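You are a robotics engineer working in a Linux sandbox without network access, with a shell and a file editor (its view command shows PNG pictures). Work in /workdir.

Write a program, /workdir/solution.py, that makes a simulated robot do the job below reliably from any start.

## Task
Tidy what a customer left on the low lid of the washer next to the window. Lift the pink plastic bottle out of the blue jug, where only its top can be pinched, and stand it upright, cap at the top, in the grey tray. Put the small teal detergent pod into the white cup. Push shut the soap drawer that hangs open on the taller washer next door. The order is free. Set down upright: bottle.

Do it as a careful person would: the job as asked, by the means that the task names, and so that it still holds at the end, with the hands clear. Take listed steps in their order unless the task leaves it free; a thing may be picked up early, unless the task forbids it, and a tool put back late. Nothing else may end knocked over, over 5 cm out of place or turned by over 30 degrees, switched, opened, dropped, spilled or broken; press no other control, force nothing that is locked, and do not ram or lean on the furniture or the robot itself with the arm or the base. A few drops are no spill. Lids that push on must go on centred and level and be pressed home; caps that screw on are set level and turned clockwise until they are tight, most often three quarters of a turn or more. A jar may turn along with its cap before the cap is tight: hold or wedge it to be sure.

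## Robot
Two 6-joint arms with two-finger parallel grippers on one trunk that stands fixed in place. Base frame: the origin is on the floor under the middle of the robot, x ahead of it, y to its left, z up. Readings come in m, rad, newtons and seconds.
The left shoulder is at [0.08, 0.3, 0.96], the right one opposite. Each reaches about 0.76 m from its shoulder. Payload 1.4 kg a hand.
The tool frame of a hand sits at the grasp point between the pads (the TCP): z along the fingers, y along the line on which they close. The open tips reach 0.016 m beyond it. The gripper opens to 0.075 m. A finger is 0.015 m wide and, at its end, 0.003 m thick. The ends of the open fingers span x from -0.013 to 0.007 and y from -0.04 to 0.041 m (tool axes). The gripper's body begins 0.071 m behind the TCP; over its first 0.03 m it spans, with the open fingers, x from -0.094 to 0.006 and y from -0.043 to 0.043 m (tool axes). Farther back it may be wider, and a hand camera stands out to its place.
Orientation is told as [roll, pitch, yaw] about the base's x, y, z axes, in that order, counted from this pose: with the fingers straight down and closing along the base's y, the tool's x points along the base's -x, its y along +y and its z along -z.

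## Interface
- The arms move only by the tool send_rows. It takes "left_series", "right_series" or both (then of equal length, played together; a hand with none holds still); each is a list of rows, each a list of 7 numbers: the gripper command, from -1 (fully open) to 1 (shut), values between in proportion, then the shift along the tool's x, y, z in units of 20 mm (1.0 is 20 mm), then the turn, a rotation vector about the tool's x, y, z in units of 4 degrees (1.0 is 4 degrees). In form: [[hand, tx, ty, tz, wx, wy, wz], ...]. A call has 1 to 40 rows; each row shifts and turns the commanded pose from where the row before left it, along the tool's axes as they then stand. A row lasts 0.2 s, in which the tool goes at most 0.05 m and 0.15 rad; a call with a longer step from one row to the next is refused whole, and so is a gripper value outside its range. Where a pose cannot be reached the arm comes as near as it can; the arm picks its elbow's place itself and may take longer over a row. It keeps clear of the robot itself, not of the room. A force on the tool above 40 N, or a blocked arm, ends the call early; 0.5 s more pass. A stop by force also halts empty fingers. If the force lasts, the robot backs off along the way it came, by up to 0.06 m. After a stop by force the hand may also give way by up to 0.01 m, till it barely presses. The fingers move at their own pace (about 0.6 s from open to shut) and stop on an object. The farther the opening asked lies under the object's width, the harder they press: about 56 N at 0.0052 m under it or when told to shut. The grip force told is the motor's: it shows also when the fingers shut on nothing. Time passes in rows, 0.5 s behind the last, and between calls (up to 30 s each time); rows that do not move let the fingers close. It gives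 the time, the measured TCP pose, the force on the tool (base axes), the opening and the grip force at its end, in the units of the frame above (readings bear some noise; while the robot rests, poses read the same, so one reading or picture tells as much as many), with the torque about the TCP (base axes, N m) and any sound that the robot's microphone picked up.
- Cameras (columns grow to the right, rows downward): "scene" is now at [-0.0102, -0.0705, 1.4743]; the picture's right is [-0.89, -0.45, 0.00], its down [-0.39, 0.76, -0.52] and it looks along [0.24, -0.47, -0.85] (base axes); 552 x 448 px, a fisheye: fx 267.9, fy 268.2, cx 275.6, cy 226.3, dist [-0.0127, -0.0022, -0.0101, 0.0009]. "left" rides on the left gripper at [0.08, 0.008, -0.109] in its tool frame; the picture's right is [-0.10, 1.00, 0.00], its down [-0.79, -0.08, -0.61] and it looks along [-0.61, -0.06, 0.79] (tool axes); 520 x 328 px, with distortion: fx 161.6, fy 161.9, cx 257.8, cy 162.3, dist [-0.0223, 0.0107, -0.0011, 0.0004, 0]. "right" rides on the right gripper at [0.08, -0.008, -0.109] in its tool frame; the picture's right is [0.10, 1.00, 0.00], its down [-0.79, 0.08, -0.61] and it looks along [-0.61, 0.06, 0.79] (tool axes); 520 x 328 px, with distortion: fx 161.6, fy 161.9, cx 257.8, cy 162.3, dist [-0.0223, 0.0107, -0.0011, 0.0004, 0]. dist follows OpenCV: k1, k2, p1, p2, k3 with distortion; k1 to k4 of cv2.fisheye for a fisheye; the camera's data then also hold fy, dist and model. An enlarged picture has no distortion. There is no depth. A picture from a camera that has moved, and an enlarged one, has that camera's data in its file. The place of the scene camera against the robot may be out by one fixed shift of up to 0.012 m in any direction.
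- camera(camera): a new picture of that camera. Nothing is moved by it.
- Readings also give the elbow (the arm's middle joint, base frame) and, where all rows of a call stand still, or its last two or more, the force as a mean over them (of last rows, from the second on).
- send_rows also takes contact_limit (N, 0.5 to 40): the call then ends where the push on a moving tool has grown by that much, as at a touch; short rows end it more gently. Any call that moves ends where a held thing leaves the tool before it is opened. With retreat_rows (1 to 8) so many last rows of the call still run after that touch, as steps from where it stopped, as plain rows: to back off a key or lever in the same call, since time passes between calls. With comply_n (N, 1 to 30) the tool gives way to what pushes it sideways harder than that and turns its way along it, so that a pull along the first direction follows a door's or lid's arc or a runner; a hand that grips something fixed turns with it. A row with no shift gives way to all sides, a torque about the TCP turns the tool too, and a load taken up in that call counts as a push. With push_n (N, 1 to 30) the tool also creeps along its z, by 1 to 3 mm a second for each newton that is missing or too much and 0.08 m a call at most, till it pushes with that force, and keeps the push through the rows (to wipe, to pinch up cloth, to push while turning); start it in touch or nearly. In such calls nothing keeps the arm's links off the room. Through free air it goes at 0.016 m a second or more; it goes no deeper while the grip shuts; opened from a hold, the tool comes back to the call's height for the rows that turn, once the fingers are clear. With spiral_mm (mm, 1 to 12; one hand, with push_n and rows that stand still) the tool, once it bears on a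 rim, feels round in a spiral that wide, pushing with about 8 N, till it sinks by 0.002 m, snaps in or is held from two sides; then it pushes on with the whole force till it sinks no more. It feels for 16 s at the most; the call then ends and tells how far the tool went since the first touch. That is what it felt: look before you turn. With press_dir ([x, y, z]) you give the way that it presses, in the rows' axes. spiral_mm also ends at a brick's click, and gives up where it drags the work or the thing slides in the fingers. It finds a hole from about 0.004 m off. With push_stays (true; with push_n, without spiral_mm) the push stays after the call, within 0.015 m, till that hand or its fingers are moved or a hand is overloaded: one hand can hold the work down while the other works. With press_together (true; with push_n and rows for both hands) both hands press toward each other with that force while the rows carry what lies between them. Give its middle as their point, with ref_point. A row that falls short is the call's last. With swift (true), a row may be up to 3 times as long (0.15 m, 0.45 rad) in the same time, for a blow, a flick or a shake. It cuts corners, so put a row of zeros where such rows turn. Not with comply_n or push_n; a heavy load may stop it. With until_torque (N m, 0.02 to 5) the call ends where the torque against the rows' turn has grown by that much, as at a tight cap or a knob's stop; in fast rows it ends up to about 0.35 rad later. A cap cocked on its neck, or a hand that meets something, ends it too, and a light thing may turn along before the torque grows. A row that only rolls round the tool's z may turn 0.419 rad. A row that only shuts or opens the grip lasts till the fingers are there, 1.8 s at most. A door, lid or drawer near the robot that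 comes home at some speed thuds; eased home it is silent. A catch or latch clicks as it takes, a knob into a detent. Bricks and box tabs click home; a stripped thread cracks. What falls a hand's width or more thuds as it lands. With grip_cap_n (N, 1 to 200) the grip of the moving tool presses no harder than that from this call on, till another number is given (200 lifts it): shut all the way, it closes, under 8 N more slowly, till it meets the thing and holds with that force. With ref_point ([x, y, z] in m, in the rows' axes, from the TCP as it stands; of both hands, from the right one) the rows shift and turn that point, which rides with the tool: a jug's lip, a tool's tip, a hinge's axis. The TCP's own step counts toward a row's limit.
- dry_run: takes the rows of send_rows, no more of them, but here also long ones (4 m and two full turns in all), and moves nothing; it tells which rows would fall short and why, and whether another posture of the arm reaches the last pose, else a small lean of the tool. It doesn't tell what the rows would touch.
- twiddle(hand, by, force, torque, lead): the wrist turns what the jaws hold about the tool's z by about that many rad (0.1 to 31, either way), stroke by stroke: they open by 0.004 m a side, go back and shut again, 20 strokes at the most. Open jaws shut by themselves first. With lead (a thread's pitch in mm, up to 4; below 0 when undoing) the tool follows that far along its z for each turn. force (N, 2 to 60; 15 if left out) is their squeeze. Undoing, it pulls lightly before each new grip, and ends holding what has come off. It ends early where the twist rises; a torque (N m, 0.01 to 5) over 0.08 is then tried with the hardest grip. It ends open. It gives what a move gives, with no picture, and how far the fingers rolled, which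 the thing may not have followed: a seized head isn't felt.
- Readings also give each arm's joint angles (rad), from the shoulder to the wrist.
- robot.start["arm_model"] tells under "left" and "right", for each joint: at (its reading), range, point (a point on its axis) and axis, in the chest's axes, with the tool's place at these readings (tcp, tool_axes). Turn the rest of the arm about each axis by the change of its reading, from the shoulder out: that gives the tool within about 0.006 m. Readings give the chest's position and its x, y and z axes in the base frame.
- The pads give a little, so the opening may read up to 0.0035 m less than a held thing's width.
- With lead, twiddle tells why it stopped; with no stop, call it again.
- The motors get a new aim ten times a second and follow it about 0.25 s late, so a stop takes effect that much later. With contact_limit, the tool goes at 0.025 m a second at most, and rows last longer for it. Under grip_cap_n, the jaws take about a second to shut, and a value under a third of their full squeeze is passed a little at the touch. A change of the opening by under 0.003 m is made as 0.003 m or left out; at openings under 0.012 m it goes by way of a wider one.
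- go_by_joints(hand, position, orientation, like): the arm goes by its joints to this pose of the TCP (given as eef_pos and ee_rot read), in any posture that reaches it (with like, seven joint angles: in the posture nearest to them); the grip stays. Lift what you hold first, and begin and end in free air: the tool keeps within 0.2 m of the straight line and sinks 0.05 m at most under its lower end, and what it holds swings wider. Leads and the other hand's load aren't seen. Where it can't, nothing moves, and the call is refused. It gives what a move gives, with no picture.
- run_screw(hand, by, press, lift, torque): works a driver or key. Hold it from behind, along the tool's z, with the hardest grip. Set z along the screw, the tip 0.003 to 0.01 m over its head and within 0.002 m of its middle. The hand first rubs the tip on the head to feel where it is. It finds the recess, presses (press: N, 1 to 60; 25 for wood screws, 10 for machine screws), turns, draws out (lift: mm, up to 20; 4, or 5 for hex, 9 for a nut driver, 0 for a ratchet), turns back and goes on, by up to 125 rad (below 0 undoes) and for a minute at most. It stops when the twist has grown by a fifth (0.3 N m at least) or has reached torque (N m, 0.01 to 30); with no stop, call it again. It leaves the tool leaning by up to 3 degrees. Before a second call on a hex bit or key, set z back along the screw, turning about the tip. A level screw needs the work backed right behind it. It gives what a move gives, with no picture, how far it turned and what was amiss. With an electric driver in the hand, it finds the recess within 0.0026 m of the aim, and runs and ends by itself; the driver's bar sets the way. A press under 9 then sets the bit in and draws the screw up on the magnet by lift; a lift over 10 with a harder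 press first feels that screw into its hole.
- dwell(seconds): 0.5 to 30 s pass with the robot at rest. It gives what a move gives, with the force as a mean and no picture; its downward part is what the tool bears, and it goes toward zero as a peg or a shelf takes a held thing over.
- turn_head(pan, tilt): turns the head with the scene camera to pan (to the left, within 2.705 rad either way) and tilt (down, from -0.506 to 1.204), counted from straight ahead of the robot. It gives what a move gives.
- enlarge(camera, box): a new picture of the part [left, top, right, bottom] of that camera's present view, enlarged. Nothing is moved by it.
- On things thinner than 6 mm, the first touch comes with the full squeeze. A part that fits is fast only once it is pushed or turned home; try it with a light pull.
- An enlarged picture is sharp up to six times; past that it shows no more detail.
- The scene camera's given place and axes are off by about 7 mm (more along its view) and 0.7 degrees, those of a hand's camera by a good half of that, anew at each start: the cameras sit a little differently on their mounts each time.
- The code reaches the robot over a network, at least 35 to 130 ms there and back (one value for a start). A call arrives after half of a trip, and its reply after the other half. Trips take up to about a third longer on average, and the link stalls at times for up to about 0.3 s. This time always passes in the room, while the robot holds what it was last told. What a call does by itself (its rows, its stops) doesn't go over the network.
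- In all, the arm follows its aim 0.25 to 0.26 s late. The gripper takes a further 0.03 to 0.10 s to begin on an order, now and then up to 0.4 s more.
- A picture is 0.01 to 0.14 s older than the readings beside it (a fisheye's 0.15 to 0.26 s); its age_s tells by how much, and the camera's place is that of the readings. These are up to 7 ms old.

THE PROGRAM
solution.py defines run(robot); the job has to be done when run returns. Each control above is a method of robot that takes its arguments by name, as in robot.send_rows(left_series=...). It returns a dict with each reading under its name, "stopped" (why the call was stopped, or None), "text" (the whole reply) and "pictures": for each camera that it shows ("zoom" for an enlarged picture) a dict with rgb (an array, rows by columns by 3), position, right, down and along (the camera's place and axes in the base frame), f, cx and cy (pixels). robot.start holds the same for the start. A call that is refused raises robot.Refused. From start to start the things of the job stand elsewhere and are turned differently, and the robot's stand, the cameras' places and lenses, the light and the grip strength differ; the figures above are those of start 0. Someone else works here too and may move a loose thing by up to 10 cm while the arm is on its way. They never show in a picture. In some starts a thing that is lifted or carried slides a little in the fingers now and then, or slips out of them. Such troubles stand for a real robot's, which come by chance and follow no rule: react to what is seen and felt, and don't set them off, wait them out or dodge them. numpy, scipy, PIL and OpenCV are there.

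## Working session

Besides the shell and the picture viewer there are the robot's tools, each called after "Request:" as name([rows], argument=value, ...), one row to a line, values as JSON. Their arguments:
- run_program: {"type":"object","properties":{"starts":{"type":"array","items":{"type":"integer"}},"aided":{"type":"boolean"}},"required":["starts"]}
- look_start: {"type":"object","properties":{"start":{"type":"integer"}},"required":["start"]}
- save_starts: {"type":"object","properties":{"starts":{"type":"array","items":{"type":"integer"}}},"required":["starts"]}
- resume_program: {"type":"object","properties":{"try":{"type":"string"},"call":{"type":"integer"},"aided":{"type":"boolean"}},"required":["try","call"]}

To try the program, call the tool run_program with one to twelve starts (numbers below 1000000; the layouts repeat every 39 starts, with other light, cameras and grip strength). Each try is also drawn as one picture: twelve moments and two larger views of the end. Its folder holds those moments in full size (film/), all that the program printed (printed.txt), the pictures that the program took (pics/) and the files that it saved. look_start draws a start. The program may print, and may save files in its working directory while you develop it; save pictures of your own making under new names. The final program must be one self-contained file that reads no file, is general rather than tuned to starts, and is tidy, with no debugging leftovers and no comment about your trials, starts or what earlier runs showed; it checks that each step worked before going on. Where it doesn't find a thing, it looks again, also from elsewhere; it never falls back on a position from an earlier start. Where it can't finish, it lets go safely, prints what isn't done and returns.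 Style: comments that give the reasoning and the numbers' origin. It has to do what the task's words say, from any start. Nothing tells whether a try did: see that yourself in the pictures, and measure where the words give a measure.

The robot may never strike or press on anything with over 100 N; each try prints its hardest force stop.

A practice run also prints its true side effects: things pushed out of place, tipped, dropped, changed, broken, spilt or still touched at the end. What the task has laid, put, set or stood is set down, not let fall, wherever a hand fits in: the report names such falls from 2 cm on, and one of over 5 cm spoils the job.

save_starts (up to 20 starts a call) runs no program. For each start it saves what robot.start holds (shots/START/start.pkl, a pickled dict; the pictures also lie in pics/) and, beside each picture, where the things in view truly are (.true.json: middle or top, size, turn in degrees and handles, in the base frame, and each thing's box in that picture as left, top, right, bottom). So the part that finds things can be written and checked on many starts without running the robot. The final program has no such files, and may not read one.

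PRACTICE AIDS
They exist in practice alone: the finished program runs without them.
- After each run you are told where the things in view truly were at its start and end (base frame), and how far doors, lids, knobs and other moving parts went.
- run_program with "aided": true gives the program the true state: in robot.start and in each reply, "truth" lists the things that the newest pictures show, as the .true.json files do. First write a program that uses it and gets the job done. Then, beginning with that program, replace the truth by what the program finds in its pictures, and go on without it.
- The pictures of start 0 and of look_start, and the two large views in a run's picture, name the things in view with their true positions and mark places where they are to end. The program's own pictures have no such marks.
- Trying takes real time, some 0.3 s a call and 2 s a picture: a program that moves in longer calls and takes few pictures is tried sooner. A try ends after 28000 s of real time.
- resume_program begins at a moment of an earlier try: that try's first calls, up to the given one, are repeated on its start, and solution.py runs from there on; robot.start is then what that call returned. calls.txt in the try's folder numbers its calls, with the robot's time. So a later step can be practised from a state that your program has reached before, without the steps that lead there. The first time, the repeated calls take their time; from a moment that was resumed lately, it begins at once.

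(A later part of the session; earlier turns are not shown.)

Request:
run_program(starts=[0,4,11,18,33,8], aided=true)

```text
start 0: the program ran to its end; ended at 279 s after 154 calls; force stops 0; side effects: none; picture: runs/012_start0/film.png
truly, at the start (base frame, m): opened softener bottle middle [0.379, -0.652, 1.008], turned -129.0 degrees; counter catch tray middle [0.481, -0.464, 0.935], turned -80.0 degrees; detergent pod middle [0.282, -0.766, 0.914], turned -93.0 degrees; dosing cup middle [0.189, -0.81, 0.948], turned -132.0 degrees; washer 3 soap drawer middle [0.551, -0.168, 0.794], slid to 0.1 (shut 0.0, open 0.15); washer 3 stop key middle [0.671, -0.101, 0.934], slid to -0.0 (shut 0.0, open 0.003); wringer drip jug middle [0.379, -0.652, 0.97], turned -129.0 degrees; washer 4 quick key middle [0.679, -0.548, 0.964], slid to -0.0 (shut 0.0, open 0.003); washer 4 gentle key middle [0.701, -0.522, 0.964], slid to -0.0 (shut 0.0, open 0.003); washer 4 rinse key middle [0.657, -0.574, 0.964], slid to -0.0 (shut 0.0, open 0.003); washer 4 door middle [0.324, -0.525, 0.572], turned to 0.0 degrees (shut 0.0, open 92.0); washer 3 start key middle [0.703, -0.063, 0.934], slid to -0.0 (shut 0.0, open 0.003); washer 4 cold key middle [0.683, -0.551, 0.996], slid to -0.0 (shut 0.0, open 0.003); washer 4 warm key middle [0.705, -0.525, 0.996], slid to -0.0 (shut 0.0, open 0.003); washer 4 hot key middle [0.726, -0.499, 0.996], slid to -0.0 (shut 0.0, open 0.003); lid middle [0.379, -0.652, 1.099], turned -129.0 degrees
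truly, at the end (base frame, m): opened softener bottle middle [0.505, -0.452, 1.008], turned -100.0 degrees; counter catch tray middle [0.481, -0.464, 0.935], turned -80.0 degrees; detergent pod middle [0.25, -0.677, 0.916]; dosing cup middle [0.272, -0.855, 0.948], turned -131.0 degrees; washer 3 soap drawer middle [0.628, -0.231, 0.794], slid to 0.0 (shut 0.0, open 0.15); wringer drip jug middle [0.377, -0.65, 0.97], turned -129.0 degrees; washer 4 soap drawer middle [0.192, -0.765, 0.794], slid to 0.0 (shut 0.0, open 0.15); lid middle [0.505, -0.452, 1.099], turned -100.0 degrees
truly, parts that move: washer 3 soap drawer slides from 0 (shut) to 150 (open) mm: 100 at the start, -0 to 100 on the way, 0 at the end; washer 3 stop key slides from 0 (shut) to 3 (open) mm: -0 at the start, -0 to -0 on the way, -0 at the end; washer 4 quick key slides from 0 (shut) to 3 (open) mm: -0 at the start, -0 to -0 on the way, -0 at the end; washer 4 gentle key slides from 0 (shut) to 3 (open) mm: -0 at the start, -0 to -0 on the way, -0 at the end; washer 4 rinse key slides from 0 (shut) to 3 (open) mm: -0 at the start, -0 to -0 on the way, -0 at the end; washer 4 door turns from 0 (shut) to 92 (open) degrees: 0 at the start, 0 to 0 on the way, 0 at the end; washer 3 start key slides from 0 (shut) to 3 (open) mm: -0 at the start, -0 to -0 on the way, -0 at the end; washer 4 cold key slides from 0 (shut) to 3 (open) mm: -0 at the start, -0 to -0 on the way, -0 at the end
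Starting afresh: not found: cup.
Starting afresh: the right hand doesn't make out what is before it.
Starting afresh: the pod is not where it was.
Starting afresh: the right arm was stopped: stopped in row 1 (right hand): the held thing left the tool; the commanded pose is now the measured one.
Starting afresh: not found: pod.
Not done: pod

start 4: the program ran to its end; ended at 212 s after 147 calls; force stops 0; side effects: none; picture: runs/012_start4/film.png
truly, at the start (base frame, m): opened softener bottle middle [0.683, -0.226, 1.008], turned -91.0 degrees; counter catch tray middle [0.725, -0.028, 0.935], turned 144.0 degrees; detergent pod middle [0.694, -0.337, 0.914], turned 52.0 degrees; dosing cup middle [0.578, -0.312, 0.948], turned 107.0 degrees; washer 3 soap drawer middle [0.517, 0.266, 0.794], slid to 0.1 (shut 0.0, open 0.15); washer 3 stop key middle [0.57, 0.393, 0.934], slid to -0.0 (shut 0.0, open 0.003); washer 3 start key middle [0.571, 0.443, 0.934], slid to -0.0 (shut 0.0, open 0.003); washer 4 soap drawer middle [0.606, -0.425, 0.794], slid to 0.0 (shut 0.0, open 0.15); wringer drip jug middle [0.683, -0.226, 0.97], turned -91.0 degrees; washer 3 rinse key middle [0.571, 0.568, 0.927], slid to -0.0 (shut 0.0, open 0.003); lid middle [0.683, -0.226, 1.099], turned -91.0 degrees; washer 4 door middle [0.561, -0.154, 0.572], turned to 0.0 degrees (shut 0.0, open 92.0); washer 3 door middle [0.572, 0.536, 0.572], turned to 0.0 degrees (shut 0.0, open 112.0)
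truly, at the end (base frame, m): opened softener bottle middle [0.712, -0.047, 1.008], turned -76.0 degrees; counter catch tray middle [0.725, -0.028, 0.935], turned 144.0 degrees; dosing cup middle [0.58, -0.313, 0.948], turned 106.0 degrees; washer 3 soap drawer middle [0.617, 0.265, 0.794], slid to -0.0 (shut 0.0, open 0.15); washer 3 start key middle [0.571, 0.443, 0.934], slid to -0.0 (shut 0.0, open 0.003); washer 3 stop key middle [0.57, 0.393, 0.934], slid to -0.0 (shut 0.0, open 0.003); washer 3 rinse key middle [0.571, 0.568, 0.927], slid to -0.0 (shut 0.0, open 0.003); washer 3 cold key middle [0.577, 0.602, 0.959], slid to -0.0 (shut 0.0, open 0.003); washer 3 quick key middle [0.572, 0.602, 0.927], slid to -0.0 (shut 0.0, open 0.003); washer 4 soap drawer middle [0.606, -0.425, 0.794], slid to 0.0 (shut 0.0, open 0.15); washer 3 warm key middle [0.578, 0.636, 0.959], slid to -0.0 (shut 0.0, open 0.003); washer 3 gentle key middle [0.572, 0.636, 0.927], slid to -0.0 (shut 0.0, open 0.003); washer 3 hot key middle [0.578, 0.67, 0.959], slid to -0.0 (shut 0.0, open 0.003); washer 3 normal key middle [0.573, 0.67, 0.927], slid to -0.0 (shut 0.0, open 0.003); wringer drip jug middle [0.682, -0.226, 0.97], turned -91.0 degrees
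truly, parts that move: washer 3 soap drawer slides from 0 (shut) to 150 (open) mm: 100 at the start, -0 to 100 on the way, -0 at the end; washer 3 stop key slides from 0 (shut) to 3 (open) mm: -0 at the start, -0 to -0 on the way, -0 at the end; washer 3 start key slides from 0 (shut) to 3 (open) mm: -0 at the start, -0 to -0 on the way, -0 at the end; washer 4 soap drawer slides from 0 (shut) to 150 (open) mm: 0 at the start, 0 to 0 on the way, 0 at the end; washer 3 rinse key slides from 0 (shut) to 3 (open) mm: -0 at the start, -0 to -0 on the way, -0 at the end; washer 4 door turns from 0 (shut) to 92 (open) degrees: 0 at the start, 0 to 0 on the way, 0 at the end; washer 3 door turns from 0 (shut) to 112 (open) degrees: 0 at the start, 0 to 0 on the way, 0 at the end; washer 3 cold key slides from 0 (shut) to 3 (open) mm: -0 at the start, -0 to -0 on the way, -0 at the end
All done.

start 11: the program ran to its end; ended at 235 s after 146 calls; force stops 0; side effects: none; picture: runs/012_start11/film.png
truly, at the start (base frame, m): opened softener bottle middle [0.688, -0.144, 1.008], turned -86.0 degrees; counter catch tray middle [0.714, 0.061, 0.935], turned 23.0 degrees; detergent pod middle [0.719, -0.255, 0.914], turned 178.0 degrees; dosing cup middle [0.711, -0.334, 0.948], turned 159.0 degrees; washer 3 soap drawer middle [0.485, 0.274, 0.794], slid to 0.1 (shut 0.0, open 0.15); washer 3 stop key middle [0.527, 0.404, 0.934], slid to -0.0 (shut 0.0, open 0.003); washer 3 start key middle [0.524, 0.454, 0.934], slid to -0.0 (shut 0.0, open 0.003); washer 4 soap drawer middle [0.632, -0.408, 0.794], slid to 0.0 (shut 0.0, open 0.15); wringer drip jug middle [0.688, -0.144, 0.97], turned -86.0 degrees; washer 4 door middle [0.565, -0.142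, 0.572], turned to 0.0 degrees (shut 0.0, open 92.0); lid middle [0.688, -0.144, 1.099], turned -86.0 degrees; washer 3 door middle [0.517, 0.547, 0.572], turned to 0.0 degrees (shut 0.0, open 112.0)
truly, at the end (base frame, m): opened softener bottle middle [0.709, 0.031, 1.008], turned -73.0 degrees; counter catch tray middle [0.714, 0.061, 0.935], turned 23.0 degrees; detergent pod middle [0.712, -0.337, 0.93]; dosing cup middle [0.713, -0.338, 0.948], turned 157.0 degrees; washer 3 soap drawer middle [0.585, 0.281, 0.794], slid to -0.0 (shut 0.0, open 0.15); washer 3 start key middle [0.524, 0.454, 0.934], slid to -0.0 (shut 0.0, open 0.003); washer 3 stop key middle [0.527, 0.404, 0.934], slid to -0.0 (shut 0.0, open 0.003); washer 3 rinse key middle [0.514, 0.579, 0.927], slid to -0.0 (shut 0.0, open 0.003); washer 3 cold key middle [0.517, 0.613, 0.959], slid to -0.0 (shut 0.0, open 0.003); washer 3 quick key middle [0.512, 0.613, 0.927], slid to -0.0 (shut 0.0, open 0.003); washer 3 warm key middle [0.515, 0.647, 0.959], slid to -0.0 (shut 0.0, open 0.003); washer 3 gentle key middle [0.509, 0.647, 0.927], slid to -0.0 (shut 0.0, open 0.003); washer 3 hot key middle [0.512, 0.681, 0.959], slid to -0.0 (shut 0.0, open 0.003); washer 3 normal key middle [0.507, 0.681, 0.927], slid to -0.0 (shut 0.0, open 0.003); washer 4 soap drawer middle [0.632, -0.408, 0.794], slid to 0.0 (shut 0.0, open 0.15); washer 3 vault lock middle [0.533, 0.796, 0.93], turned to 0.0 degrees (shut 0.0, open 90.0)
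truly, parts that move: washer 3 soap drawer slides from 0 (shut) to 150 (open) mm: 100 at the start, -0 to 100 on the way, -0 at the end; washer 3 stop key slides from 0 (shut) to 3 (open) mm: -0 at the start, -0 to -0 on the way, -0 at the end; washer 3 start key slides from 0 (shut) to 3 (open) mm: -0 at the start, -0 to -0 on the way, -0 at the end; washer 4 soap drawer slides from 0 (shut) to 150 (open) mm: 0 at the start, 0 to 0 on the way, 0 at the end; washer 4 door turns from 0 (shut) to 92 (open) degrees: 0 at the start, 0 to 0 on the way, 0 at the end; washer 3 door turns from 0 (shut) to 112 (open) degrees: 0 at the start, 0 to 0 on the way, 0 at the end; washer 3 rinse key slides from 0 (shut) to 3 (open) mm: -0 at the start, -0 to -0 on the way, -0 at the end; washer 3 cold key slides from 0 (shut) to 3 (open) mm: -0 at the start, -0 to -0 on the way, -0 at the end
Starting afresh: the left arm has no way to the pod.
Starting afresh: not found: pod.
Starting afresh: not found: pod.
Starting afresh: not found: pod.
Not done: pod

start 18: the program ran to its end; ended at 304 s after 198 calls; force stops 0; side effects: none; picture: runs/012_start18/film.png
truly, at the start (base frame, m): opened softener bottle middle [0.721, -0.16, 1.008], turned -88.0 degrees; counter catch tray middle [0.747, 0.082, 0.935], turned 27.0 degrees; detergent pod middle [0.62, -0.287, 0.914], turned -172.0 degrees; dosing cup middle [0.722, -0.328, 0.948], turned 159.0 degrees; washer 3 soap drawer middle [0.527, 0.292, 0.794], slid to 0.1 (shut 0.0, open 0.15); washer 3 stop key middle [0.573, 0.421, 0.934], slid to -0.0 (shut 0.0, open 0.003); washer 3 start key middle [0.571, 0.471, 0.934], slid to -0.0 (shut 0.0, open 0.003); washer 4 soap drawer middle [0.657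, -0.394, 0.794], slid to 0.0 (shut 0.0, open 0.15); washer 3 rinse key middle [0.564, 0.596, 0.927], slid to -0.0 (shut 0.0, open 0.003); wringer drip jug middle [0.721, -0.16, 0.97], turned -88.0 degrees; washer 4 door middle [0.596, -0.126, 0.572], turned to 0.0 degrees (shut 0.0, open 92.0); lid middle [0.721, -0.16, 1.099], turned -88.0 degrees; washer 3 door middle [0.566, 0.564, 0.572], turned to 0.0 degrees (shut 0.0, open 112.0)
truly, at the end (base frame, m): opened softener bottle middle [0.747, 0.089, 1.008], turned -54.0 degrees; counter catch tray middle [0.747, 0.082, 0.935], turned 27.0 degrees; dosing cup middle [0.724, -0.329, 0.948], turned 159.0 degrees; washer 3 soap drawer middle [0.627, 0.296, 0.794], slid to -0.0 (shut 0.0, open 0.15); washer 3 start key middle [0.571, 0.471, 0.934], slid to -0.0 (shut 0.0, open 0.003); washer 3 rinse key middle [0.564, 0.596, 0.927], slid to -0.0 (shut 0.0, open 0.003); washer 3 cold key middle [0.568, 0.63, 0.959], slid to -0.0 (shut 0.0, open 0.003); washer 3 quick key middle [0.563, 0.63, 0.927], slid to -0.0 (shut 0.0, open 0.003); washer 3 warm key middle [0.567, 0.664, 0.959], slid to -0.0 (shut 0.0, open 0.003); washer 3 gentle key middle [0.561, 0.664, 0.927], slid to -0.0 (shut 0.0, open 0.003); washer 3 hot key middle [0.565, 0.698, 0.959], slid to -0.0 (shut 0.0, open 0.003); washer 3 normal key middle [0.56, 0.698, 0.927], slid to -0.0 (shut 0.0, open 0.003); washer 4 soap drawer middle [0.657, -0.394, 0.794], slid to 0.0 (shut 0.0, open 0.15)
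truly, parts that move: washer 3 soap drawer slides from 0 (shut) to 150 (open) mm: 100 at the start, -0 to 100 on the way, -0 at the end; washer 3 stop key slides from 0 (shut) to 3 (open) mm: -0 at the start, -0 to -0 on the way, -0 at the end; washer 3 start key slides from 0 (shut) to 3 (open) mm: -0 at the start, -0 to -0 on the way, -0 at the end; washer 4 soap drawer slides from 0 (shut) to 150 (open) mm: 0 at the start, 0 to 0 on the way, 0 at the end; washer 3 rinse key slides from 0 (shut) to 3 (open) mm: -0 at the start, -0 to -0 on the way, -0 at the end; washer 4 door turns from 0 (shut) to 92 (open) degrees: 0 at the start, 0 to 0 on the way, 0 at the end; washer 3 door turns from 0 (shut) to 112 (open) degrees: 0 at the start, 0 to 0 on the way, 0 at the end; washer 3 cold key slides from 0 (shut) to 3 (open) mm: -0 at the start, -0 to -0 on the way, -0 at the end
Starting afresh: not found: bottle.
All done.

start 33: the program ran to its end; ended at 248 s after 156 calls; force stops 0; side effects: none; picture: runs/012_start33/film.png
truly, at the start (base frame, m): opened softener bottle middle [0.76, 0.012, 1.008], turned -84.0 degrees; counter catch tray middle [0.706, 0.177, 0.935], turned 110.0 degrees; detergent pod middle [0.615, -0.069, 0.914], turned 112.0 degrees; dosing cup middle [0.659, -0.227, 0.948], turned 29.0 degrees; washer 3 soap drawer middle [0.489, 0.321, 0.794], slid to 0.1 (shut 0.0, open 0.15); washer 3 stop key middle [0.526, 0.453, 0.934], slid to -0.0 (shut 0.0, open 0.003); washer 3 start key middle [0.52, 0.503, 0.934], slid to -0.0 (shut 0.0, open 0.003); washer 4 soap drawer middle [0.666, -0.354, 0.794], slid to 0.0 (shut 0.0, open 0.15); washer 4 door middle [0.587, -0.091, 0.572], turned to 0.0 degrees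 (shut 0.0, open 92.0); washer 3 door middle [0.51, 0.595, 0.572], turned to 0.0 degrees (shut 0.0, open 112.0)
truly, at the end (base frame, m): opened softener bottle middle [0.679, 0.154, 1.008], turned -75.0 degrees; counter catch tray middle [0.706, 0.177, 0.935], turned 110.0 degrees; dosing cup middle [0.655, -0.229, 0.948], turned 28.0 degrees; washer 3 soap drawer middle [0.589, 0.332, 0.794], slid to -0.0 (shut 0.0, open 0.15); washer 3 start key middle [0.52, 0.503, 0.934], slid to -0.0 (shut 0.0, open 0.003); washer 3 rinse key middle [0.505, 0.627, 0.927], slid to -0.0 (shut 0.0, open 0.003); washer 3 cold key middle [0.507, 0.662, 0.959], slid to -0.0 (shut 0.0, open 0.003); washer 3 quick key middle [0.502, 0.661, 0.927], slid to -0.0 (shut 0.0, open 0.003); washer 3 warm key middle [0.503, 0.695, 0.959], slid to -0.0 (shut 0.0, open 0.003); washer 3 gentle key middle [0.498, 0.695, 0.927], slid to -0.0 (shut 0.0, open 0.003); washer 3 hot key middle [0.499, 0.729, 0.959], slid to -0.0 (shut 0.0, open 0.003); washer 3 normal key middle [0.494, 0.729, 0.927], slid to -0.0 (shut 0.0, open 0.003); washer 4 soap drawer middle [0.666, -0.354, 0.794], slid to 0.0 (shut 0.0, open 0.15)
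truly, parts that move: washer 3 soap drawer slides from 0 (shut) to 150 (open) mm: 100 at the start, -0 to 100 on the way, -0 at the end; washer 3 stop key slides from 0 (shut) to 3 (open) mm: -0 at the start, -0 to -0 on the way, -0 at the end; washer 3 start key slides from 0 (shut) to 3 (open) mm: -0 at the start, -0 to -0 on the way, -0 at the end; washer 4 soap drawer slides from 0 (shut) to 150 (open) mm: 0 at the start, 0 to 0 on the way, 0 at the end; washer 4 door turns from 0 (shut) to 92 (open) degrees: 0 at the start, 0 to 0 on the way, 0 at the end; washer 3 door turns from 0 (shut) to 112 (open) degrees: 0 at the start, 0 to 0 on the way, 0 at the end; washer 3 rinse key slides from 0 (shut) to 3 (open) mm: -0 at the start, -0 to -0 on the way, -0 at the end; washer 3 cold key slides from 0 (shut) to 3 (open) mm: -0 at the start, -0 to -0 on the way, -0 at the end
All done.

start 8: the program ran to its end; ended at 211 s after 140 calls; force stops 0; side effects: none; picture: runs/012_start8/film.png
truly, at the start (base frame, m): opened softener bottle middle [0.689, -0.235, 1.008], turned -96.0 degrees; counter catch tray middle [0.66, -0.033, 0.935], turned -99.0 degrees; detergent pod middle [0.691, -0.386, 0.914], turned 32.0 degrees; dosing cup middle [0.576, -0.399, 0.948], turned -34.0 degrees; washer 3 soap drawer middle [0.556, 0.154, 0.794], slid to 0.1 (shut 0.0, open 0.15); washer 3 stop key middle [0.621, 0.275, 0.934], slid to -0.0 (shut 0.0, open 0.003); washer 3 start key middle [0.626, 0.325, 0.934], slid to -0.0 (shut 0.0, open 0.003); washer 3 rinse key middle [0.638, 0.449, 0.927], slid to -0.0 (shut 0.0, open 0.003); washer 3 quick key middle [0.642, 0.483, 0.927], slid to -0.0 (shut 0.0, open 0.003); wringer drip jug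 middle [0.689, -0.235, 0.97], turned -96.0 degrees; washer 4 soap drawer middle [0.582, -0.543, 0.794], slid to 0.0 (shut 0.0, open 0.15); washer 3 cold key middle [0.647, 0.482, 0.959], slid to -0.0 (shut 0.0, open 0.003); washer 3 gentle key middle [0.645, 0.517, 0.927], slid to -0.0 (shut 0.0, open 0.003); washer 3 warm key middle [0.651, 0.516, 0.959], slid to -0.0 (shut 0.0, open 0.003); washer 4 door middle [0.562, -0.269, 0.572], turned to 0.0 degrees (shut 0.0, open 92.0); washer 3 normal key middle [0.649, 0.551, 0.927], slid to -0.0 (shut 0.0, open 0.003)
truly, at the end (base frame, m): opened softener bottle middle [0.646, -0.023, 1.008], turned -76.0 degrees; counter catch tray middle [0.66, -0.033, 0.935], turned -99.0 degrees; dosing cup middle [0.576, -0.399, 0.948], turned -34.0 degrees; washer 3 soap drawer middle [0.656, 0.143, 0.794], slid to -0.0 (shut 0.0, open 0.15); washer 3 start key middle [0.626, 0.325, 0.934], slid to -0.0 (shut 0.0, open 0.003); washer 3 stop key middle [0.621, 0.275, 0.934], slid to -0.0 (shut 0.0, open 0.003); washer 3 rinse key middle [0.638, 0.449, 0.927], slid to -0.0 (shut 0.0, open 0.003); washer 3 cold key middle [0.647, 0.482, 0.959], slid to -0.0 (shut 0.0, open 0.003); washer 3 quick key middle [0.642, 0.483, 0.927], slid to -0.0 (shut 0.0, open 0.003); washer 3 warm key middle [0.651, 0.516, 0.959], slid to -0.0 (shut 0.0, open 0.003); washer 3 gentle key middle [0.645, 0.517, 0.927], slid to -0.0 (shut 0.0, open 0.003); washer 4 soap drawer middle [0.582, -0.543, 0.794], slid to 0.0 (shut 0.0, open 0.15); washer 3 hot key middle [0.654, 0.55, 0.959], slid to -0.0 (shut 0.0, open 0.003); washer 3 normal key middle [0.649, 0.551, 0.927], slid to -0.0 (shut 0.0, open 0.003)
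truly, parts that move: washer 3 soap drawer slides from 0 (shut) to 150 (open) mm: 100 at the start, -0 to 100 on the way, -0 at the end; washer 3 stop key slides from 0 (shut) to 3 (open) mm: -0 at the start, -0 to -0 on the way, -0 at the end; washer 3 start key slides from 0 (shut) to 3 (open) mm: -0 at the start, -0 to -0 on the way, -0 at the end; washer 3 rinse key slides from 0 (shut) to 3 (open) mm: -0 at the start, -0 to -0 on the way, -0 at the end; washer 3 quick key slides from 0 (shut) to 3 (open) mm: -0 at the start, -0 to -0 on the way, -0 at the end; washer 4 soap drawer slides from 0 (shut) to 150 (open) mm: 0 at the start, 0 to 0 on the way, 0 at the end; washer 3 cold key slides from 0 (shut) to 3 (open) mm: -0 at the start, -0 to -0 on the way, -0 at the end; washer 3 gentle key slides from 0 (shut) to 3 (open) mm: -0 at the start, -0 to -0 on the way, -0 at the end
All done.
```

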